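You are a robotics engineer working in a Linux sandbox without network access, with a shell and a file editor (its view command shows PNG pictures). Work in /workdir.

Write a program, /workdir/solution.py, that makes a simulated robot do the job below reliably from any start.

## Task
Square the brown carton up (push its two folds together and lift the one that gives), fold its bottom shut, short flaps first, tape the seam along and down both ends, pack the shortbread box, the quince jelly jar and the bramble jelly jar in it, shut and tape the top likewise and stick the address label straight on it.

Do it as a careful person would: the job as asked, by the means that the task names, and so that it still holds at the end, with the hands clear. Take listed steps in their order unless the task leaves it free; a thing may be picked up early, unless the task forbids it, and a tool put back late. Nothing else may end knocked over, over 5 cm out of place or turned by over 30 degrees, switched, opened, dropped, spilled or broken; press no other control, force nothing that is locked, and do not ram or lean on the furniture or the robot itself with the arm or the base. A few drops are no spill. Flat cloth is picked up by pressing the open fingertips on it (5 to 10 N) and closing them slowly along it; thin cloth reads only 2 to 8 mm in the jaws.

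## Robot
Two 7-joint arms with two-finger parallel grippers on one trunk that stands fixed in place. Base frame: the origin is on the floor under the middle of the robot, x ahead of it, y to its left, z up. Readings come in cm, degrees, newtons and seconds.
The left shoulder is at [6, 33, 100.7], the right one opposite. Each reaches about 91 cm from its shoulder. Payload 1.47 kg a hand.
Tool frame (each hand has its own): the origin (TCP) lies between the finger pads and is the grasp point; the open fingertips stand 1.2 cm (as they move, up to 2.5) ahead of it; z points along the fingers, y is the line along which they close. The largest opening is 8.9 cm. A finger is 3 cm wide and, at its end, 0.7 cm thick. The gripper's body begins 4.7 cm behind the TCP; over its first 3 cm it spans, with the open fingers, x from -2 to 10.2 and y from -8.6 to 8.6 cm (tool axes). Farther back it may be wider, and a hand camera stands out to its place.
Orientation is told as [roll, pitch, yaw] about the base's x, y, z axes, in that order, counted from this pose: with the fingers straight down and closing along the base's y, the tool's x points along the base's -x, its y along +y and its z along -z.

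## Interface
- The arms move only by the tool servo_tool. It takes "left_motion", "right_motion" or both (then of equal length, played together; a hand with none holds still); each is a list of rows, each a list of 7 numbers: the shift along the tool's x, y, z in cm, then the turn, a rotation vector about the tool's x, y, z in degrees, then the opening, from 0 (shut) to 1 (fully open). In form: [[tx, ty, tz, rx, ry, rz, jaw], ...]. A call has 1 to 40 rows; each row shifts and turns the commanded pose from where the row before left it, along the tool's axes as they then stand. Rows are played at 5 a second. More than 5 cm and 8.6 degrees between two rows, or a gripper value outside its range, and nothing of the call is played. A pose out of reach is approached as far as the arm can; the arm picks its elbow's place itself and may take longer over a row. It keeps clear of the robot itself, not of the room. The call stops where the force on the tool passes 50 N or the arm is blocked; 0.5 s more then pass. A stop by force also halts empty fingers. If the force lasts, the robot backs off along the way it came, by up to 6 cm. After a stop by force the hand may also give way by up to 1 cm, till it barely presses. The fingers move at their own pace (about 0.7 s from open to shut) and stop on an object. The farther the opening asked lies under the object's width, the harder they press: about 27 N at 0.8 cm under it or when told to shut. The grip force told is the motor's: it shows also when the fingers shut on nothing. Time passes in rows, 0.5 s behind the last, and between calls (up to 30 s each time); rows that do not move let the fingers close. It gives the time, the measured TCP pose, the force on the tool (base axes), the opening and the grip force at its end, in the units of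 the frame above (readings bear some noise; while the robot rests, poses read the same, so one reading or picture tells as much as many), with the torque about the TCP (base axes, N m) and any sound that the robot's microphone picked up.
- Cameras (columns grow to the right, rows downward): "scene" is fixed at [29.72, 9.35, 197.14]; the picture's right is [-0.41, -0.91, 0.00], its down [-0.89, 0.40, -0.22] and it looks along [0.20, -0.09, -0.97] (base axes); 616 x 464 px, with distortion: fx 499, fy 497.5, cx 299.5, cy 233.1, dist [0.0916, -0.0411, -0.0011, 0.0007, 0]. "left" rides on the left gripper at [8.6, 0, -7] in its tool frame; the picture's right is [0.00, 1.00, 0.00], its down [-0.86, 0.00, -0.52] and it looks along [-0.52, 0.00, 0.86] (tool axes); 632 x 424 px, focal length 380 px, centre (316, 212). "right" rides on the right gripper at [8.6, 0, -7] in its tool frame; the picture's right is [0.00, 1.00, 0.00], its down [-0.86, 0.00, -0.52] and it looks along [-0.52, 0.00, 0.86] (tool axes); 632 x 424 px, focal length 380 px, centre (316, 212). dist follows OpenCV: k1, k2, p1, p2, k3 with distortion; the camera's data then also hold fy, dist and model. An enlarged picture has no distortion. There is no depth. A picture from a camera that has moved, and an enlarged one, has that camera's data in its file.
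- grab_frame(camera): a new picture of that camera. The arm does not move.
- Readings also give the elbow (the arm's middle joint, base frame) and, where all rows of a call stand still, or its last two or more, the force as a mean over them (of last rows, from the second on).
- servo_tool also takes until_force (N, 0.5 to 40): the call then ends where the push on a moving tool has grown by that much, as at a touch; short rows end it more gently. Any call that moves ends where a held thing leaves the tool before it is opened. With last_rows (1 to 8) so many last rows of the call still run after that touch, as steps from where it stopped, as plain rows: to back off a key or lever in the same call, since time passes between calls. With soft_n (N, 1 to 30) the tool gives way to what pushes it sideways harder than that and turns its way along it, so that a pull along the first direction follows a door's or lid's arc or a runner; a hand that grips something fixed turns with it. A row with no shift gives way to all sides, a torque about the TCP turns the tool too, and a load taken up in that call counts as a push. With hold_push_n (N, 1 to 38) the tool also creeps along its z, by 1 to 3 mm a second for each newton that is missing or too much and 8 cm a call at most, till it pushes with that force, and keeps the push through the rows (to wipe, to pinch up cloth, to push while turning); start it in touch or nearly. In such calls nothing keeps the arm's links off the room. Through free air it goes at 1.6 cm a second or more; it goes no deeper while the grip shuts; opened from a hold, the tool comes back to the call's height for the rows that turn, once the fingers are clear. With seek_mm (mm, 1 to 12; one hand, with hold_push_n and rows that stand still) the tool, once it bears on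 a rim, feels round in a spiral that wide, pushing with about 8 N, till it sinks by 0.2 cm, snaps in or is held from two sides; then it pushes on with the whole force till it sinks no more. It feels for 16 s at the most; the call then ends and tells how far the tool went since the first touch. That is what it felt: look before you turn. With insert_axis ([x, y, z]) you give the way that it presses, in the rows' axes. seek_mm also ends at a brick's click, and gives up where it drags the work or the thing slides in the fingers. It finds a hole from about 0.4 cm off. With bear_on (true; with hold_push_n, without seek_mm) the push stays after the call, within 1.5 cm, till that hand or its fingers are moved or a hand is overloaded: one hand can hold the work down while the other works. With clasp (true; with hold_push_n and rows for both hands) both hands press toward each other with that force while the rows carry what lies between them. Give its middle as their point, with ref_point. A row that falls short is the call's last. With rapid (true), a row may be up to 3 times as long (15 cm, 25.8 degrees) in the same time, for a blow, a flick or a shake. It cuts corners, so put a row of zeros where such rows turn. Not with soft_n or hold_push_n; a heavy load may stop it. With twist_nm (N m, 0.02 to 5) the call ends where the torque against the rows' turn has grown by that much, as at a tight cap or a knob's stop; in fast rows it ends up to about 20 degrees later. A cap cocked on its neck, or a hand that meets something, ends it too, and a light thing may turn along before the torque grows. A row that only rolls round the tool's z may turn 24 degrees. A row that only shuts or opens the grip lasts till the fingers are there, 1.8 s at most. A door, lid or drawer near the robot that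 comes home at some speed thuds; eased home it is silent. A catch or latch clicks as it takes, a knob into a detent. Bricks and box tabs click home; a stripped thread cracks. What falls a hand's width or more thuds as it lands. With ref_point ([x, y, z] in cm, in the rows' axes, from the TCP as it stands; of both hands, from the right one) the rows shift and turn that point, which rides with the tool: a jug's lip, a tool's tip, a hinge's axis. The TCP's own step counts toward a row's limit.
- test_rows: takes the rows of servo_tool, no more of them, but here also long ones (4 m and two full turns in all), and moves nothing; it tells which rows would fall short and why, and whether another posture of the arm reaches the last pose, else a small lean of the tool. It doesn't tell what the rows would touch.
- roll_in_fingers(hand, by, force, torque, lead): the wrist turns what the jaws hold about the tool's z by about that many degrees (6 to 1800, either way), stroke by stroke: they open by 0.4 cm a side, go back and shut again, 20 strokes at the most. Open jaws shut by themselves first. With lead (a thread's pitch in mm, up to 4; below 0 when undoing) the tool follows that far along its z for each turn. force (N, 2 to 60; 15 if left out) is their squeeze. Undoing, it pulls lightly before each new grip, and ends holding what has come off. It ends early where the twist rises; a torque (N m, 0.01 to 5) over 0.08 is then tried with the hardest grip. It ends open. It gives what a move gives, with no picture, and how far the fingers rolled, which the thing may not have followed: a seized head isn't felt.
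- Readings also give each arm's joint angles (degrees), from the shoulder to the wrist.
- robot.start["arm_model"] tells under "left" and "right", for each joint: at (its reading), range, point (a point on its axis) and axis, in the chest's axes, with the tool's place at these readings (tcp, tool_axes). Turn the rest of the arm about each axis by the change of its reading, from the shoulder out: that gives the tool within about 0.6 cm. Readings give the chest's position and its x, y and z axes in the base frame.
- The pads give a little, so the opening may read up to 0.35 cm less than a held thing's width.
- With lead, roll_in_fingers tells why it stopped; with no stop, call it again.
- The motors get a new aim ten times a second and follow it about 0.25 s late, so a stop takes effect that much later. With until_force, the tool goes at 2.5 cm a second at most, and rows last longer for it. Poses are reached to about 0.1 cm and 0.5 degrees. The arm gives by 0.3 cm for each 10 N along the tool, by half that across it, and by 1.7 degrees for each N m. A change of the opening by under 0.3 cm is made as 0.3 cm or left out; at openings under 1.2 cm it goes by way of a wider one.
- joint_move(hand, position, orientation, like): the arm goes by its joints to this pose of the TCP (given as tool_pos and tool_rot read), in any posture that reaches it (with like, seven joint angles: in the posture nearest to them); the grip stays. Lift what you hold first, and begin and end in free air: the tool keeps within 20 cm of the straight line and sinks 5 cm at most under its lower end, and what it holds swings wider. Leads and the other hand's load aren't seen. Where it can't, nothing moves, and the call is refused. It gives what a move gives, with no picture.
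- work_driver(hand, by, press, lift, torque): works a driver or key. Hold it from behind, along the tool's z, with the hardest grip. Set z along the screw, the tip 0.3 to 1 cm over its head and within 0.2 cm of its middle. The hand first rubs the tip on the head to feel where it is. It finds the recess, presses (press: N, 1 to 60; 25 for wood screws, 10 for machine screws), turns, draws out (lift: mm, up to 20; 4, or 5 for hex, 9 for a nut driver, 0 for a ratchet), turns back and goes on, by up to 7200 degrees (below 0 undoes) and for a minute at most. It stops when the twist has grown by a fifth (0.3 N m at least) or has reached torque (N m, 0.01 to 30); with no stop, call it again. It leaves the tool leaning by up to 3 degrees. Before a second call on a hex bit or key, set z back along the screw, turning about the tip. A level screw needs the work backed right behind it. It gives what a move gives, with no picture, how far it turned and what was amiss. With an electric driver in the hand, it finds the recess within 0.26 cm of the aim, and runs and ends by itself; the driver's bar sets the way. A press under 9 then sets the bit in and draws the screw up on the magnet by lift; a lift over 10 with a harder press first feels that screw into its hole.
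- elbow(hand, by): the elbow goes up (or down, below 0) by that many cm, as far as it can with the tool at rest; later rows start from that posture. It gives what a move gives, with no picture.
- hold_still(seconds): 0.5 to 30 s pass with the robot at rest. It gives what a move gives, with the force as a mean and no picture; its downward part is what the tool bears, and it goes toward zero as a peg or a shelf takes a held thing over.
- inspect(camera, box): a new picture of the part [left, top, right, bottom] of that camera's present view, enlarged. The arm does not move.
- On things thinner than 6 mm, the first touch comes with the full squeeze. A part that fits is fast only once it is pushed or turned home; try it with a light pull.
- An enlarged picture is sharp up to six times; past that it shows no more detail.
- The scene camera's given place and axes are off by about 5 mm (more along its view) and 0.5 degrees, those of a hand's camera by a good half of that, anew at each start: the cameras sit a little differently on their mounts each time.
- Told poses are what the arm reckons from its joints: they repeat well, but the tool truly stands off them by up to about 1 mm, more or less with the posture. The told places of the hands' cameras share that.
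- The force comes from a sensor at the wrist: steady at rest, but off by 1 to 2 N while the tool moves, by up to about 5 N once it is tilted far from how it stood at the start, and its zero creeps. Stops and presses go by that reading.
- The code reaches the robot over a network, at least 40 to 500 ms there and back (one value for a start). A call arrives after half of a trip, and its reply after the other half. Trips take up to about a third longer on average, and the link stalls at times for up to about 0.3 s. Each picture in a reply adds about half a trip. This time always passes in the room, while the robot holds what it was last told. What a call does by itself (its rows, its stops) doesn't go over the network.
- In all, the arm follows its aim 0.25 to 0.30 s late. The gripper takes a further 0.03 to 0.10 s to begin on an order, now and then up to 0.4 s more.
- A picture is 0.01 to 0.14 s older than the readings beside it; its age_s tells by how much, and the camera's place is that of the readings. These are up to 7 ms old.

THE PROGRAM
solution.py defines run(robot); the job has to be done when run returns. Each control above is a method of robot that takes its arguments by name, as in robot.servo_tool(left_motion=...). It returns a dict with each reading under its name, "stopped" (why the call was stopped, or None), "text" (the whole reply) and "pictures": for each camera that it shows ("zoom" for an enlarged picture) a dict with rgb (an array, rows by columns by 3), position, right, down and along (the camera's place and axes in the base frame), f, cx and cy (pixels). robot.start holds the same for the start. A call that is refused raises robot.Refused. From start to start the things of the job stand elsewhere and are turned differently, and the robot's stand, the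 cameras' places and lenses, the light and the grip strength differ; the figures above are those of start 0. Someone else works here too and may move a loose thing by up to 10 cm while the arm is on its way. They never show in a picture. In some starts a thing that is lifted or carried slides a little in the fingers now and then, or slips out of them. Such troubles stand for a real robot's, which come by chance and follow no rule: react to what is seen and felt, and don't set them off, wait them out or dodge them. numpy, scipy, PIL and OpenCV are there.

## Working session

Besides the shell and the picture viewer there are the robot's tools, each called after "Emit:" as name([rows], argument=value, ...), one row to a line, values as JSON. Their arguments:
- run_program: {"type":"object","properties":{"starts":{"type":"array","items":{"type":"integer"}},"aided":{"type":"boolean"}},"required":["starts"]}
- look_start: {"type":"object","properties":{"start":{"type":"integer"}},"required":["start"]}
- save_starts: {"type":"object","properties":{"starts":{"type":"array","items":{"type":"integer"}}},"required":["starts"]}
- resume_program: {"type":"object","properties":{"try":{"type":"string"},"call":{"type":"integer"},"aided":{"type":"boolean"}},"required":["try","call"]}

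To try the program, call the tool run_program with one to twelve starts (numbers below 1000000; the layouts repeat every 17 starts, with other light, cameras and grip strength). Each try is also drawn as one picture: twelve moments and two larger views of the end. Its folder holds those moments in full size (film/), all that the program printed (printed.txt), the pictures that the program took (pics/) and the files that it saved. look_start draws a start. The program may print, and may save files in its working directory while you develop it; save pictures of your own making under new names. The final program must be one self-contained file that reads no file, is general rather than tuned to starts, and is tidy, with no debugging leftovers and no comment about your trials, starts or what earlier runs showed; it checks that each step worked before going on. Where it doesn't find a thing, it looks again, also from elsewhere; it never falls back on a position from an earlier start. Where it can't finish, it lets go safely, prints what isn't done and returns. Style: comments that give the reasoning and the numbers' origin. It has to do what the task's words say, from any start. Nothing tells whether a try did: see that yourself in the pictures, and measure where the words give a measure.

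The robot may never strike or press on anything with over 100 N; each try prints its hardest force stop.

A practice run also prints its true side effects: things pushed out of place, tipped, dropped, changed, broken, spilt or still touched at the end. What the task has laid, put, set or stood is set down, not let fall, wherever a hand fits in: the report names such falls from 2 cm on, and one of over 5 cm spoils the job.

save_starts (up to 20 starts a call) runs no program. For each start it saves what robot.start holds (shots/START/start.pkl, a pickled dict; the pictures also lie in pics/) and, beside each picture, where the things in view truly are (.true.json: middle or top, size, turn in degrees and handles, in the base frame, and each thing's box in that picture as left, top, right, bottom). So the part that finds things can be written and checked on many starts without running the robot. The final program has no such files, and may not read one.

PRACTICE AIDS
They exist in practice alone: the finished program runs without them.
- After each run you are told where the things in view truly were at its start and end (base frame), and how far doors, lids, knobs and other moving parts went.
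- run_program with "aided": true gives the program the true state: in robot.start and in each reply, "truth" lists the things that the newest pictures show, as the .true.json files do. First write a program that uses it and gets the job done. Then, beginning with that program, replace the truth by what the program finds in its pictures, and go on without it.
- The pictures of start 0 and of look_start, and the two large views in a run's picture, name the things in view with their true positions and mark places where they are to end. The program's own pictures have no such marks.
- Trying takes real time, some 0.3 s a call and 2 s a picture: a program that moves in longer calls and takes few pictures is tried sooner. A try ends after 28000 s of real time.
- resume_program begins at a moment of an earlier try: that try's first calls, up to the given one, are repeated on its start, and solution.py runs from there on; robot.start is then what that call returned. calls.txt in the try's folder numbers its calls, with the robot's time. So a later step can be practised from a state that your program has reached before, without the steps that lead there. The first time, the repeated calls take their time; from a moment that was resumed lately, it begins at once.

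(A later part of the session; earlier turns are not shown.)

```bash
cd /workdir; src/lg 082 "DONE|!!|REFUSED|leant|reach|blocked|thud|FIT (red|blue) lv[35].[05] .*|stand_up|take" | sed -n 4,70p | cut -c1-140
```

```text
   FIT blue lv5.5 [] -> [56.51, 30.31] 0.9 [] m0.99
18 [34] take:1046 L 55.5,30.3,87.5 F -0,0,0 w7.1
19 [38] take:1047 L 56.5,30.4,80.5 F 0,0,1 w7.1
20 [40] take:1048 L 56.5,30.4,80.6 F -0,-0,1 w4.3
   FIT blue lv5.5 [] -> [62.16, 40.45] 1.9 [] m0.16
   FIT blue lv3.0 [] -> [60.46, 41.93] -4.6 [] m0.98
   FIT blue lv5.5 [] -> [59.54, 41.86] 0.1 [] m0.11
   FIT blue lv3.0 [] -> [60.24, 41.88] 1.8 [] m1.00
32 [61] stand_up:1021 L 55.8,41.9,95.5 F -0,-0,0 w8.9
33 PIC v033_left stand_up:1021
34 [64] stand_up:1021 L 55.1,31.0,106.1 F -0,0,0 w8.9
   FIT blue lv5.5 [] -> [58.97, 41.71] 0.5 [] m0.10
   FIT blue lv3.0 [] -> [60.71, 41.83] 1.5 [] m0.69
38 [71] take:1046 L 61.2,41.8,84.2 F 0,0,-0 w8.0
39 [75] take:1047 L 62.9,41.7,77.3 F 0,0,0 w8.0
40 [76] take:1048 L 63.0,41.7,77.4 F -0,0,0 w5.2
41 [78] stand_up:1036 L 62.9,41.7,97.4 F -0,0,-2 w5.2
42 REFUSED joint_move ['stand_up:1037', 'make_graspable:992'] it found no way there; nothing moved
43 [80] stand_up:1037 L 54.9,30.9,112.1 F 0,-0,-1 w5.2
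44 REFUSED joint_move ['stand_up:1037', 'make_graspable:992'] it found no way there; nothing moved
45 [81] stand_up:1037 L 55.0,30.9,112.1 F 0,-0,-2 w5.2
46 REFUSED joint_move ['stand_up:1037', 'make_graspable:992'] it found no way there; nothing moved
!!  Setback the left arm finds no way: it found no way there; nothing moved ['<lambda>:1883', 'make_graspable:992', 'stand_up:1037', 'travel
   FIT blue lv5.5 [] -> [52.5, 35.5] 0.0 [] m0.00
   FIT blue lv3.0 [] -> [51.62, 32.26] -36.6 [] m0.82
   FIT blue lv5.5 [] -> [53.45, 30.81] -1.5 [] m0.23
   FIT blue lv3.0 [] -> [51.37, 30.74] 1.2 [] m0.87
62 [121] stand_up:1021 L 47.0,30.7,95.4 F -0,-0,0 w8.9
63 PIC v063_left stand_up:1021
64 [124] stand_up:1021 L 55.1,31.0,106.0 F -0,-0,-0 w8.9
   FIT blue lv5.5 [] -> [49.84, 30.55] -0.9 [] m0.00
   FIT blue lv3.0 [] -> [51.58, 30.6] -0.0 [] m0.90
68 [132] take:1046 L 52.0,30.5,84.0 F -0,0,0 w8.0
69 [135] take:1047 L 53.8,30.5,77.2 F -0,0,0 w8.0
70 [136] take:1048 L 53.8,30.5,77.2 F 0,1,0 w5.2
71 [138] stand_up:1036 L 53.8,30.5,97.2 F -0,0,-2 w5.2
72 REFUSED joint_move ['stand_up:1037', 'make_graspable:992'] it found no way there; nothing moved
73 [141] stand_up:1037 L 55.1,31.0,111.8 F -0,0,-2 w5.1
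74 REFUSED joint_move ['stand_up:1037', 'make_graspable:992'] it found no way there; nothing moved
75 [142] stand_up:1037 L 55.1,31.1,111.9 F 0,-0,-2 w5.1
76 REFUSED joint_move ['stand_up:1037', 'make_graspable:992'] it found no way there; nothing moved
!!  Setback the left arm finds no way: it found no way there; nothing moved ['<lambda>:1883', 'make_graspable:992', 'stand_up:1037', 'travel
   FIT blue lv5.5 [] -> [51.54, 30.88] -12.5 [] m0.00
   FIT blue lv3.0 [] -> [51.95, 31.05] 1.1 [] m0.92
86 [174] stand_up:1021 L 47.5,31.0,95.4 F 0,0,0 w8.8
87 PIC v087_left stand_up:1021
88 [177] stand_up:1021 L 55.0,31.0,106.0 F -0,-0,0 w8.8
   FIT blue lv5.5 [] -> [50.57, 30.72] -2.0 [] m0.00
   FIT blue lv3.0 [] -> [52.31, 30.99] -0.1 [] m0.85
92 [184] take:1046 L 52.8,31.0,84.0 F 0,-0,0 w8.0
93 [188] take:1047 L 54.5,31.0,77.3 F -0,-0,0 w8.0
94 [189] take:1048 L 54.5,31.0,77.3 F 0,0,0 w5.1
95 [191] stand_up:1036 L 54.6,30.9,97.2 F -0,-0,-2 w5.1
96 REFUSED joint_move ['stand_up:1037', 'make_graspable:992'] it found no way there; nothing moved
97 [193] stand_up:1037 L 55.1,31.0,111.9 F -0,-0,-2 w5.1
98 REFUSED joint_move ['stand_up:1037', 'make_graspable:992'] it found no way there; nothing moved
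99 [194] stand_up:1037 L 55.1,30.9,112.0 F -1,-0,-2 w5.1
100 [200] stand_up:1037 L 56.5,30.9,99.7 F 0,0,-1 w5.1
101 [203] stand_up:1038 L 56.5,31.1,79.6 F 0,0,-1 w5.1
102 [206] stand_up:1039 L 56.6,31.1,77.4 F -0,-0,1 w5.1 stopped in row 10 (left hand): the force on the tool changed by as much as was asked
103 [207] stand_up:1041 L 56.6,31.1,77.5 F 0,-0,1 w8.0
104 [210] stand_up:1042 L 56.5,31.1,97.4 F 0,1,0 w8.0
   FIT blue lv5.5 [] -> [56.1, 30.93] 0.1 [] m1.00
   DONE bramble jelly jar [56.09853943 30.93479635 73.98413601] [('quince jelly jar', [58.7, 18.5, 77.0], 0), ('bramble jelly jar', [56.2, 3
   FIT red lv5.5 [] -> [58.56, 18.52] 2.9 [] m1.00
112 [220] take:1046 L 57.6,18.8,87.5 F -0,0,0 w7.1
113 [223] take:1047 L 58.6,18.5,80.5 F -0,-0,0 w7.1
```

```bash
cd /workdir; wc -l src/*.py; cat src/mk; src/lg 082 "DONE|!!" | cut -c1-220 | head -30
```

```text
    86 src/dbg.py
    80 src/p0_head.py
   308 src/p1_see.py
   222 src/p2_move.py
  1175 src/p3_job.py
     8 src/x1.py
    17 src/x2.py
     8 src/x3.py
    20 src/x4.py
    16 src/x5.py
  1940 total
#!/usr/bin/env python3
"""mk [final] | mk [last=N] [from=RUNDIR:N] [extra.py]"""
import sys, os, glob, py_compile
os.chdir('/workdir/src')
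s = ''.join(open(f).read() for f in sorted(glob.glob('p[0-9]_*.py')))
if 'final' not in sys.argv:
    cfg = ''; extra = ''
    for a in sys.argv[1:]:
        if a.startswith('last='): cfg += f'LAST = {a[5:]}\n'
        elif a.startswith('from='):
            *d, n = a[5:].split(':'); d = glob.glob('/workdir/runs/' + ('_start'.join(d) if len(d) > 1 else d[0] + '*'))[0]; st = open(f'{d}/state{n}.txt').read()
            cfg += f'FIRST = {n}\nSTATE = {st}\n'; print(os.path.basename(d), 'call', eval(st)[1])
        else: extra += open(a).read()
    s += open('dbg.py').read().replace('#CONFIG\n', cfg) + extra
open('/workdir/solution.py', 'w').write(s); py_compile.compile('/workdir/solution.py', doraise=True)
!!  Setback the left arm finds no way: it found no way there; nothing moved ['<lambda>:1883', 'make_graspable:992', 'stand_up:1037', 'travel:596']
!!  Setback the left arm finds no way: it found no way there; nothing moved ['<lambda>:1883', 'make_graspable:992', 'stand_up:1037', 'travel:596']
   DONE bramble jelly jar [56.09853943 30.93479635 73.98413601] [('quince jelly jar', [58.7, 18.5, 77.0], 0), ('bramble jelly jar', [56.2, 31.0, 77.0], 0)]
   DONE quince jelly jar [63.56307895 45.55950011 73.98413601] [('quince jelly jar', [63.8, 45.6, 77.0], 0), ('bramble jelly jar', [56.2, 31.0, 77.0], 0)]
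   DONE bramble jelly jar [63.70485365 39.80687208 73.98413601] [('quince jelly jar', [63.5, 47.3, 77.0], 0), ('bramble jelly jar', [63.8, 39.8, 77.0], 0)]
```

```bash
cd /workdir; cat src/p0_head.py; cat src/p2_move.py
```

```text
"""Makes up the flat carton, packs it, tapes it and labels it.

Lengths are in cm, angles in degrees and forces in newtons, in the base frame.
The file has four parts: geometry, seeing, moving, and the steps of the job.
"""
import contextlib
import math
import re
from collections import namedtuple

import cv2
import numpy as np
from scipy.spatial.transform import Rotation

# ---------------------------------------------------------------- geometry

X, Y, UP = np.eye(3)
HANDS = ("left", "right")
SHOULDER = {"left": np.array([6, 33, 100.7]), "right": np.array([6, -33, 100.7])}
FINGERS_DOWN = np.diag([-1.0, 1.0, -1.0])  # the tool's axes at roll, pitch and yaw 0

# The carton, measured on it. Its creases lie in the board's inner face.
LENGTH, WIDTH, BOARD, FLAP = 21.0, 12.0, 0.35, 6.1
LONG_WALL, SHORT_WALL = 9.1, 8.4  # the short flaps are creased one board lower at each end
OPEN_END = LONG_WALL / 2 + FLAP  # from the walls' middle to the rim of open flaps
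SHUT_END = LONG_WALL / 2 + BOARD  # and to the outside of shut ones
SIDE = WIDTH / 2 + BOARD
END = LENGTH / 2 + BOARD


class Failed(Exception):
    """A step did not work and cannot be made good."""


def vec(*values):
    return np.array(values, float)


def unit(v):
    return np.asarray(v, float) / np.linalg.norm(v)


def sind(angle):
    return math.sin(math.radians(angle))


def cosd(angle):
    return math.cos(math.radians(angle))


def wrap(angle, period=360):
    return (angle + period / 2) % period - period / 2


def heading(yaw):
    return vec(cosd(yaw), sind(yaw), 0)


def bearing(v):
    return math.degrees(math.atan2(v[1], v[0]))


def flat_distance(a, b):
    return math.hypot(a[0] - b[0], a[1] - b[1])


def turn(axis, angle):
    return cv2.Rodrigues(unit(axis) * math.radians(angle))[0]


def rpy(roll, pitch, yaw):
    return Rotation.from_euler("xyz", [roll, pitch, yaw], degrees=True).as_matrix() @ FINGERS_DOWN


def frame(z, x):
    """Axes with the given z, and x as near to the given one as can be."""
    z = unit(z)
    x = unit(x - z * np.dot(x, z))
    return np.column_stack([x, np.cross(z, x), z])


# ---------------------------------------------------------------- moving

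Pose = namedtuple("Pose", "at axes jaw", defaults=(None,))  # of the TCP; jaw None: as it is
STROKE = 8.88  # the jaws' full opening
HALF_FINGER = 1.5
MOST_ROWS = 40  # in one call
CAMERA_AT = vec(8.6, 0, -7)  # in the tool's frame, with the picture's right, down and depth
CAMERA_AXES = np.array([[0, 1, 0], [-0.856, 0, -0.517], [-0.517, 0, 0.856]])
READY = {"left": vec(55, 31, 106), "right": vec(55, -31, 106)}  # 10 cm above the tallest carton
EASY_JOINTS = (0, 10, 0, 100, 0, 70, 0)  # elbow up and every joint far from its ends
# From the arm's model: upper arm and forearm (65) less a margin, and the wrist's middle,
# which lies behind the TCP and beside the tool's axis.
ARM, WRIST, WRIST_OFFSET = 63.0, 24.7, 7.6


class Setback(Exception):
    """A move went otherwise than meant; the step may be tried afresh."""


class Dropped(Setback):
    """The held thing has left the fingers."""


def tips_at(point, axes, jaw):
    """The pose that has the middle between the fingertips at point.

    The fingers swing on links of 5.5 cm, so they reach farther the more they close.
    """
    ahead = math.sqrt(5.5 ** 2 - (jaw * STROKE / 2 - 0.9) ** 2) - 2.98
    return Pose(point - axes[:, 2] * ahead, axes, jaw)


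def camera_at(eye, target, up=X):
    """The pose, with open fingers, from which the hand's camera looks from eye at target."""
    along = unit(target - eye)
    right = unit(np.cross(along, up))
    axes = np.column_stack([right, np.cross(along, right), along]) @ CAMERA_AXES
    axes = Rotation.from_matrix(axes).as_matrix()
    return Pose(eye - axes @ CAMERA_AT, axes, 1)


def shifted(pose, shift, jaw=None):
    return Pose(pose.at + shift, pose.axes, pose.jaw if jaw is None else jaw)


def beyond_reach(hand, pose):
    x, y, z = pose.axes.T @ (pose.at - SHOULDER[hand])
    return max(0, math.hypot(math.hypot(x, y) - WRIST_OFFSET, z - WRIST) - ARM)


def within_reach(hand, pose):
    """The pose, drawn in toward the shoulder as far as the arm needs."""
    inward = -heading(bearing(pose.at - pose.axes[:, 2] * WRIST - SHOULDER[hand]))
    for _ in range(3):
        pose = shifted(pose, inward * beyond_reach(hand, pose))
    return pose


def leant(hand, pose):
    """The pose, with the wrist tipped toward the shoulder as far as the arm needs, and that angle."""
    axis = np.cross(pose.at - SHOULDER[hand], UP)
    for angle in range(46):
        tipped = pose._replace(axes=turn(axis, angle) @ pose.axes)
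        if not beyond_reach(hand, tipped):
            break
    return tipped, angle


class Arms:
    """Moves the hands through poses in the base frame and keeps track of where they are told to be.

    That is not where they are: the arms give like springs, and a push is made by aiming
    into the thing.
    """

    def __init__(self, robot):
        self.robot = robot
        self.last = robot.start
        self.aim = {hand: Pose(None, None, 1) for hand in HANDS}
        self.carrying = None  # the hand that holds a thing; no move changes its grip
        self.heard = []
        self.settle()

    def measured(self, hand):
        return Pose(vec(*self.last[hand + "_tool_pos"]), rpy(*self.last[hand + "_tool_rot"]), self.aim[hand].jaw)

    def force(self, hand):
        return vec(*self.last[hand + "_ft_force"])

    def width(self, hand):
        return self.last[hand + "_grip_width"]

    def settle(self, hands=HANDS):
        """Takes the measured pose for the aim, as the robot does after a stop."""
        for hand in hands:
            self.aim[hand] = self.measured(hand)

    def note(self, reply):
        """Takes in a move's reply, and returns why it was stopped, if it was."""
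        self.last = reply
        self.heard += re.findall(r"rip|snap|thud", " ".join(re.findall(r"heard: (.*)", reply["text"])))
        hand = self.carrying
        if hand and re.search(rf"\({hand} hand\): the held thing left|^(?!.*hand\)).*held thing left", reply["stopped"] or ""):
            self.carrying = None
            self.settle()
            raise Dropped(f"the {hand} hand lost what it held")
        return reply["stopped"]

    def interpolate(self, paths, step, swing):
        """One pose a row for each hand; the hands pass their n-th waypoints together."""
        trails = {hand: [self.aim[hand]] for hand in paths}
        for k in range(max(map(len, paths.values()))):
            legs = {}
            for hand, path in paths.items():
                here, there = trails[hand][-1], path[min(k, len(path) - 1)]
                legs[hand] = (here, there.at - here.at, Rotation.from_matrix(here.axes.T @ there.axes).as_rotvec(),
                              here.jaw if there.jaw is None or hand == self.carrying else there.jaw)
            count = max(1, *(math.ceil(max(np.linalg.norm(shift) / step, np.degrees(np.linalg.norm(spin)) / swing))
                             for _, shift, spin, _ in legs.values()))
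            for hand, (here, shift, spin, jaw) in legs.items():
                trails[hand] += [Pose(here.at + shift * s, here.axes @ cv2.Rodrigues(spin * s)[0], jaw)
                                 for s in np.arange(1, count + 1) / count]
        return {hand: trail[1:] for hand, trail in trails.items()}

    def rows(self, hand, trail):
        rows = []
        for here, there in zip([self.aim[hand]] + trail, trail):
            spin = Rotation.from_matrix(here.axes.T @ there.axes).as_rotvec(degrees=True)
            rows.append([float(v) for v in (*here.axes.T @ (there.at - here.at), *spin, min(1, max(0, there.jaw)))])
        return rows

    def move(self, step=4.0, swing=8.0, touch=None, **paths):
        """Plays lists of poses (left=, right=), at most step cm and swing degrees a row.

        With touch, it ends where the push has grown by that much, and returns whether it did.
        """
        trails, shortfalls = self.interpolate(paths, step, swing), 0
        while trails:
            motions = {hand + "_motion": self.rows(hand, trail[:MOST_ROWS]) for hand, trail in trails.items()}
            before = dict(self.aim)
            stop = self.note(self.robot.servo_tool(**motions, **({"until_force": touch} if touch else {})))
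            text = self.last["text"]
            row = re.search(r"(?:stopped in|as far as the arm can:) row (\d+)", text)
            done = min(int(row[1]) if row else MOST_ROWS, *map(len, trails.values()))
            self.aim.update({hand: trail[done - 1] for hand, trail in trails.items()})
            short = re.findall(r"(left|right) hand out of reach", text)
            self.settle(HANDS if stop else short)
            shortfalls += bool(short)
            if "as was asked" in text:
                return True
            if stop and "left the tool" not in text:
                raise Setback(f"the arm was stopped: {stop}")
            if "leant on" in text or shortfalls > 2:
                raise Setback("the arm met something or fell short")
            rest = {hand: trail[done:] for hand, trail in trails.items() if trail[done:]}
            if stop:
                # Card that only passed between the fingers counts as held too. Go on, and
                # give a resting hand back the push that the stop took from it.
                rest = {hand: trails[hand][done - 1:] if hand in trails else [before[hand]] for hand in HANDS}
            trails = rest and self.interpolate(rest, step * 1.05, swing * 1.05)
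        return False

    def go(self, hand, *poses, **options):
        return self.move(**{hand: poses}, **options)

    def shift(self, hand, shift, **options):
        return self.go(hand, shifted(self.aim[hand], shift), **options)

    def approach(self, **options):
        """A move through what should be free air. 10 N is twice the sensor's error on the move."""
        if self.move(touch=10, **options):
            raise Setback("something was in the way")

    def grip(self, hand, jaw):
        self.go(hand, *[self.aim[hand]._replace(jaw=jaw)] * 2)

    def press(self, hand, normal, force, zero, stiffness=15, limit=2.5):
        """Creeps against a face until it pushes back with that force; at most limit cm."""
        gone = 0
        for _ in range(14):
            missing = force - (self.force(hand) - zero) @ normal
            if abs(missing) < max(1, 0.12 * force):
                break
            creep = float(np.clip(missing / stiffness, -0.5, 0.5))
            gone += creep
            if gone > limit:
                raise Setback("what was to be pressed gave way")
            self.shift(hand, -normal * creep)
        return gone

    def travel(self, hand, pose, like=EASY_JOINTS):
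        """A long way through free air. It goes by the joints, which rows would wind up to their ends."""
        pose = within_reach(hand, pose)
        goal = dict(hand=hand, position=pose.at.tolist(), like=[float(q) for q in like],
                    orientation=Rotation.from_matrix(pose.axes @ FINGERS_DOWN).as_euler("xyz", degrees=True).tolist())
        # From a stretched or twisted posture there may be no way. Rows then bring the hand high
        # in front of its shoulder, where it has room to swing, and next lower its fingers.
        here = self.aim[hand]
        roomy = here._replace(at=READY[hand] + UP * 6)
        lowered = roomy._replace(axes=cv2.Rodrigues(np.cross(UP, here.axes[:, 2]))[0] @ here.axes)
        for detour in (roomy, lowered, None):
            try:
                stop = self.note(self.robot.joint_move(**goal))
                break
            except self.robot.Refused as refusal:
                if detour is None:
                    raise Setback(f"the {hand} arm finds no way: {refusal}") from None
                self.go(hand, within_reach(hand, detour))
        self.settle(HANDS if stop else [hand])
        if stop:
            raise Setback(f"the arm was stopped: {stop}")
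        if pose.jaw not in (None, self.aim[hand].jaw):
            self.grip(hand, pose.jaw)

    def raise_elbow(self, hand):
        with contextlib.suppress(self.robot.Refused):  # it is as high as it goes
            self.settle(HANDS if self.note(self.robot.elbow(hand=hand, by=8)) else [hand])

    def ready(self, hand):
        if np.linalg.norm(self.aim[hand].at - READY[hand]) > 1:
            self.travel(hand, Pose(READY[hand], rpy(0, 0, 180)))
```

```bash
cd /workdir; cat src/p1_see.py
```

```text
# ---------------------------------------------------------------- seeing
#
# Only the hands' cameras are used: they are the truer ones and can go close.
# Each thing is a set of convex bodies of one colour. Its outline is first slid
# over a plan of the table, and then drawn onto the edges in the pictures.

PLAN_STEP = 0.5
PLAN_X = np.arange(35, 105, PLAN_STEP)  # all that the arms reach, and a margin
PLAN_Y = np.arange(-100, 100, PLAN_STEP)
MOUNT_ERROR = vec(*[math.radians(0.3)] * 3, 0.25, 0.25, 0.5)  # of a hand's camera, as specified


class View:
    """A picture with its pixels sorted by colour."""

    def __init__(self, picture, mount):
        self.mount = mount  # turn and shift that correct the camera's told place; shared
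        self.eye = vec(*picture["position"])
        self.axes = np.array([picture[k] for k in ("right", "down", "along")], float)
        self.focal, self.centre = picture["f"], vec(picture["cx"], picture["cy"])
        self.size = picture["rgb"].shape[:2]
        # Log ratios of the channels, less those of the green table top, depend neither on
        # the light's strength nor on its cast. The limits lie midway between the colours.
        logs = np.log(cv2.GaussianBlur(picture["rgb"].astype(np.float32), (0, 0), 0.8) + 4)
        light, red, blue = logs[..., 1], logs[..., 0] - logs[..., 1], logs[..., 2] - logs[..., 1]
        top = (abs(red + 0.12) < 0.16) & (abs(blue + 0.2) < 0.22) & (red + blue < -0.12) & (light > 3.8)
        if not top.any():
            top[:] = True
        light, red, blue = (c - np.median(c[top]) for c in (light, red, blue))
        self.light, self.red, self.blue = light, red, blue
        table = (red > -0.25) & (red - blue < 0.33) & (red + blue < 0.14) & (blue < 0.16) & (light > -1.2)
        dark = (light < -0.9) & (abs(red) < 0.6) & ~table
        white = (light > 0.3) & (red + blue > 0.08) & (red < 0.4)
        self.masks = {
            "table": table,
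            "ground": table | ((red > 0.4) & (red < 0.95) & (blue > -0.36 * red) & (light > -1.5)),  # or the floor
            "dark": dark,
            "card": (red > 0.15) & (red < 0.9) & (blue < -0.42 * red) & (red - blue > 0.33),
            "red": ((red + 2.5 * blue > 0.9) & (red > 0.5) & (light + red > -0.7)
                    | (red > 0.38) & (blue > 0.08) & (light > -0.2)),  # or pink with glare
            "blue": (blue - red > 0.35) & (blue > 0.2) & (red < 0),
            "green": (red < -0.25) & (blue < 0),
            "white": white,
        }
        for name in ("red", "blue", "white"):  # print and glare count as part of a thing
            mask = cv2.medianBlur(self.masks[name].astype(np.uint8), 3)
            for rim in cv2.findContours(mask, cv2.RETR_EXTERNAL, cv2.CHAIN_APPROX_SIMPLE)[0]:
                hull = cv2.convexHull(rim)
                whole = cv2.contourArea(rim) > 0.8 * cv2.contourArea(hull)
                cv2.drawContours(mask, [hull if whole else rim], -1, 1, cv2.FILLED)
            self.masks[name] = mask > 0
        # The box is green round white panels, which join its parts where glare has split them.
        green = cv2.medianBlur(self.masks["green"].astype(np.uint8), 3)
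        _, patches = cv2.connectedComponents(cv2.dilate(green | self.masks["white"], np.ones((5, 5), np.uint8)))
        for patch in np.unique(patches[green > 0]):
            cv2.fillConvexPoly(green, cv2.convexHull(cv2.findNonZero(green * (patches == patch))), 1)
        self.masks["green"] = green > 0

    def against(self, colour):
        """Where a thing of that colour surely is not.

        Card bears tape and print and has dark edges; glare may whiten any colour.
        """
        if colour == "card":
            return self.masks["ground"]
        return ~self.masks[colour] & ((self.light < 0.3) | (colour == "white"))

    def project(self, points, mount=None):
        mount = self.mount if mount is None else mount
        local = (points - self.eye) @ self.axes.T
        local = local + np.cross(mount[:3], local) + mount[3:]
        return self.centre - 0.5 + self.focal * local[..., :2] / np.maximum(local[..., 2:], 1)

    def sample(self, image, pixels):
        """The image at these pixels; zero outside the picture."""
        return cv2.remap(image.astype(np.float32), pixels.astype(np.float32), None, cv2.INTER_LINEAR)

    def plan(self, image, height):
        """The image laid onto the plan's grid at that height."""
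        grid = np.dstack(np.broadcast_arrays(PLAN_X[:, None], PLAN_Y[None], height))
        return self.sample(image, self.project(grid))


def slab(corner, *edges):
    return np.array([corner + i * edges[0] + j * edges[1] + k * edges[2]
                     for i in (0, 1) for j in (0, 1) for k in (0, 1)])


def block(middle, size):
    return slab(vec(*middle) - vec(*size) / 2, *np.diag(size))


def drum(middle, radius, low, high):
    return np.array([vec(*middle, z) + heading(a) * radius for a in range(0, 360, 15) for z in (low, high)])


def carton_bodies(skew, first, second):
    """The twelve panels: x along the carton, z toward the first end, origin between the walls.

    skew is the angle between the walls; first and second are how far the flaps of the two
    ends are folded in, in the order front (-y), +x, back, -x.
    """
    across = heading(skew) * WIDTH
    start = -X * LENGTH / 2 - Y * WIDTH / 2
    corners = [start, start + X * LENGTH, start + X * LENGTH + across, start + across]
    bodies = []
    for i in range(4):
        a, b = corners[i], corners[(i + 1) % 4]
        along = unit(b - a)
        out = vec(along[1], -along[0], 0)
        height = SHORT_WALL if i % 2 else LONG_WALL
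        lap, inset = 0.15, 0.22  # a wall runs on past its crease; a flap stops short of it
        bodies.append(slab(a - along * lap - UP * height / 2, b - a + 2 * lap * along, UP * height, out * BOARD))
        for end, angle in ((UP, first[i]), (-UP, second[i])):
            bodies.append(slab(a + along * inset + end * height / 2, b - a - 2 * inset * along,
                               (end * cosd(angle) - out * sind(angle)) * FLAP,
                               (out * cosd(angle) + end * sind(angle)) * BOARD))
    return bodies


# bodies(*form) gives the bodies over the origin on the table. form holds the expected values
# of what may bend, slack their spread. level is the height at which the plan is searched,
# period the turn after which the thing looks the same (0 if round).
Shape = namedtuple("Shape", "colour bodies level period form slack", defaults=((), ()))
Found = namedtuple("Found", "at yaw form match")


def lying(skew, slack, far_shut=False):
    """The carton on a long wall, its origin under that wall's middle; form: skew, flaps."""
    def bodies(skew, *flaps):
        onto_side = np.array([[1, 0, 0], [0, 0, -1], [0, 1, 0]])
        return [b @ onto_side.T + UP * SIDE for b in carton_bodies(skew, flaps[:4], flaps[4:])]
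    flaps = [0] * 4 + [90 * far_shut] * 4
    return Shape("card", bodies, 0.5 + 6 * sind(skew), 360 if far_shut or skew < 80 else 180,
                 (skew, *flaps), (slack, *[0.1 + slack / 4] * 8))


def standing(foot, short=0, far=0, near=0, slack=6):
    """The carton on an end, foot under the walls' middle; form: skew, upper flaps, lower flaps."""
    def bodies(skew, *flaps):
        return [b - X * WIDTH / 2 * cosd(skew) + UP * foot for b in carton_bodies(skew, flaps[:4], flaps[4:])]
    lower, give = (90, 0.1) if foot == SHUT_END else (0, 2)
    return Shape("card", bodies, foot, 180, (90, near, short, far, short, *[lower] * 4),
                 (1.5, *[slack] * 4, *[give] * 4))


def label_at(height, droop=0, slack=0.1):
    """The label with its middle at that height and its +x end hanging down; form: height, droop."""
    def bodies(height, droop):
        return [block((0, 0, 0), (10, 5.6, 0.02)) @ turn(Y, droop).T + UP * height]
    return Shape("white", bodies, height, 360 if droop else 180, (height, droop), (slack, 10 * slack))


# The other things, measured on them. The gun's origin is under the middle of its handle.
FLAT, SQUARED, SEALED = lying(2, 0.5), lying(85, 5), standing(SHUT_END, 90, 90, 90, 3)
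GUN = Shape("red", lambda: [block((0.6, 0, 2.9), (12.8, 1.9, 2.6)), drum((12.95, 2.78), 3.58, 5.35, 5.45)], 5, 360)
LABEL = label_at(7.5)  # on its stand
SHORTBREAD = Shape("green", lambda: [block((0, 0, 2.25), (11, 5, 4.5))], 3, 180)
QUINCE, BRAMBLE = (Shape(c, lambda: [drum((0, 0), 2.25, 5.0, 6.0)], 5.5, 0) for c in ("red", "blue"))  # their lids


def fallen_lid(colour):
    """The lid of a jar that lies on its side, with its axis along x."""
    return Shape(colour, lambda: [drum((0, 0), 2.25, -0.5, 0.5) @ turn(Y, 90) + UP * 2.6], 3, 180)


def placed(shape, table, x, y, yaw, *form):
    spin = turn(UP, yaw).T
    return [b @ spin + vec(x, y, table) for b in shape.bodies(*form)]


def silhouette(size, outlines):
    mask = np.zeros(size, np.uint8)
    for points in outlines:
        cv2.fillConvexPoly(mask, cv2.convexHull(np.round(points * 16).astype(np.int32)), 1, shift=4)
    return mask


def search_plan(views, shape, table, guess, yaws, radius):
    """The x, y and yaw at which the thing's colour best fills its outline and ends at it."""
    level = table + shape.level
    evidence = []
    for view in views:
        mine = view.masks[shape.colour]
        hidden = view.masks["dark"] & ~mine & (shape.colour != "white")  # behind a finger
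        evidence.append(view.plan(np.where(mine, 1, -1) * ~hidden, level))
    witnesses = sum(view.plan(np.ones(view.size), level) for view in views)
    allowed = np.hypot(PLAN_X[:, None] - guess[0], PLAN_Y[None] - guess[1]) < radius
    half = 60  # cells; the flat carton reaches 25 cm from its origin
    best = (-np.inf,)
    for yaw in yaws:
        bodies = placed(shape, table, *guess[:2], yaw, *shape.form)
        score = 0
        for view, seen in zip(views, evidence):
            cast = [view.eye + (b - view.eye) * (level - view.eye[2]) / (b[:, 2:] - view.eye[2]) for b in bodies]
            inner = silhouette((2 * half + 1,) * 2, [(c[:, 1::-1] - guess[1::-1]) / PLAN_STEP + half for c in cast])
            ring = cv2.dilate(inner, np.ones((5, 5), np.uint8)) - inner
            pattern = (inner / inner.sum() - ring / ring.sum()).astype(np.float32)
            score = score + cv2.filter2D(seen, -1, pattern, borderType=cv2.BORDER_CONSTANT)
        score /= np.maximum(1, cv2.filter2D(witnesses, -1, abs(pattern) / 2))  # the mean over the views
        i, j = np.unravel_index(np.argmax(np.where(allowed, score, -np.inf)), allowed.shape)
        best = max(best, (score[i, j], PLAN_X[i], PLAN_Y[j], yaw))
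    return vec(*best[1:])


def edge_matches(view, shape, bodies, span):
    """Points on the outline (as weights on the bodies' corners), their outward normals, and how
    many pixels out from each the picture's edge lies (nan where there is none within span)."""
    outlines = [view.project(b) for b in bodies]
    corners = np.vstack(outlines)
    weights, normals, first = [], [], 0
    for points in outlines:
        hull = cv2.convexHull(points.astype(np.float32), returnPoints=False).ravel() + first
        for i, j in zip(hull, np.roll(hull, -1)):
            step = corners[j] - corners[i]
            count = int(np.clip(np.linalg.norm(step) / 4 + 0.5, 0, 100))
            for share in (np.arange(count) + 0.5) / max(count, 1):
                row = np.zeros(len(corners))
                row[[i, j]] = 1 - share, share
                weights.append(row)
                normals.append(unit(step) @ [[0, -1], [1, 0]])
        first += len(points)
    weights, normals = np.reshape(weights, (-1, len(corners))), np.reshape(normals, (-1, 2))
    if len(weights):
        beyond = (weights @ corners)[:, None] + normals[:, None] * vec(2, 4)[:, None]
        free = view.sample(1 - silhouette(view.size, outlines), beyond).min(1) > 0.6
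        weights, normals = weights[free], normals[free]
    if not len(weights):
        return weights, normals, np.zeros(0)
    steps = np.arange(-span - 3, span + 4.0)
    lines = (weights @ corners)[:, None] + normals[:, None] * steps[:, None]
    mine = view.sample(view.masks[shape.colour], lines)
    rest = view.sample(view.against(shape.colour), lines)
    edge = ((rest[:, 3:-3] < 0.5) & (rest[:, 4:-2] >= 0.5) & (rest[:, 6:] >= 0.5)
            & (np.maximum(mine[:, :-6], mine[:, 2:-4]) > 0.5))
    where = steps[3:-3] + (0.5 - rest[:, 3:-3]) / np.maximum(rest[:, 4:-2] - rest[:, 3:-3], 1e-3)
    where = np.where(edge, where, np.inf)
    offsets = where[np.arange(len(where)), np.argmin(abs(where), 1)]
    return weights, normals, np.where(np.isfinite(offsets), offsets, np.nan)


def agreement(views, shape, bodies):
    """Near 1 if the colour fills the outline and ends there, to 0.3 cm; parts out of view count against it."""
    right = wrong = in_view = 0
    for view in views:
        outlines = [view.project(b) for b in bodies]
        corners = np.vstack(outlines)
        in_view += np.mean(np.all((corners > 0) & (corners < view.size[::-1]), 1))
        inside = silhouette(view.size, outlines)
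        cm = view.focal / np.linalg.norm(bodies[0].mean(0) - view.eye)
        depth, gap = (cv2.distanceTransform(m, cv2.DIST_L2, 3) / cm for m in (inside, 1 - inside))
        mine = view.masks[shape.colour]
        hidden = view.masks["dark"] & ~mine
        right += np.sum(mine & (depth > 0))
        wrong += (np.sum(view.against(shape.colour) & ~hidden & (depth > 0.3)) + np.sum(mine & (gap > 0.3) & (gap < 2))
                  + 0.1 * np.sum(hidden & (depth > 0.3)))
    return min(1, in_view) * right / max(1, right + 5 * wrong)


def fit(views, shape, table, pose, mounts=()):
    """Draws the outline onto the pictures' edges by robust least squares, from pose on.

    The given camera mounts are fitted along with it and corrected in place.
    """
    own = 3 + len(shape.form)
    values = np.concatenate([pose, shape.form, *mounts])
    prior = np.concatenate([pose, shape.form, np.zeros(6 * len(mounts))])
    spread = np.concatenate([[5, 5, 20], shape.slack, *[MOUNT_ERROR] * len(mounts)])

    def projected(values):
        corners = np.vstack(placed(shape, table, *values[:own]))
        trial = {id(m): values[own + 6 * k:own + 6 * k + 6] for k, m in enumerate(mounts)}
        return [view.project(corners, trial.get(id(view.mount))) for view in views]

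    for span in (18, 14, 10, 7, 5, 4, 3, 3):
        bodies = placed(shape, table, *values[:own])
        matches = [edge_matches(view, shape, bodies, span) for view in views]
        offsets = np.concatenate([m[2] for m in matches])
        seen = np.isfinite(offsets)
        if seen.sum() < 12:
            return Found(vec(*values[:2], table), values[2], values[3:own], 0.0)

        def outward(values):
            return np.concatenate([np.sum(w @ p * n, 1) for (w, n, _), p in zip(matches, projected(values))])[seen]

        base = outward(values)
        slope = np.array([outward(values + d) - base for d in np.diag(spread * 1e-3)]).T * 1e3
        step = np.zeros(len(values))
        for _ in range(4):
            # Neighbours on one edge share their error, so each counts as good to 2 pixels only.
            trust = 1 / (1 + ((offsets[seen] - slope @ step) / (span / 3)) ** 2) / 2 ** 2
            step = np.linalg.solve(slope.T * trust @ slope + np.eye(len(step)),
                                   slope.T * trust @ offsets[seen] + (prior - values) / spread)
        values = values + step * spread
        for k, mount in enumerate(mounts):
            mount[:] = values[own + 6 * k:own + 6 * k + 6]
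    match = agreement(views, shape, placed(shape, table, *values[:own]))
    return Found(vec(*values[:2], table), values[2], values[3:own], match)


def find(views, shape, table, guess, yaw=0, radius=200, yaw_range=180):
    """Looks for the thing within radius of guess and yaw_range of yaw."""
    reach = min(yaw_range, shape.period / 2)
    x, y, yaw = search_plan(views, shape, table, guess, yaw + np.arange(-reach, reach + 1, 10), radius)
    yaws = yaw + np.arange(-6, 7, 3) if shape.period else [0]
    return fit(views, shape, table, search_plan(views, shape, table, vec(x, y), yaws, 5))
```

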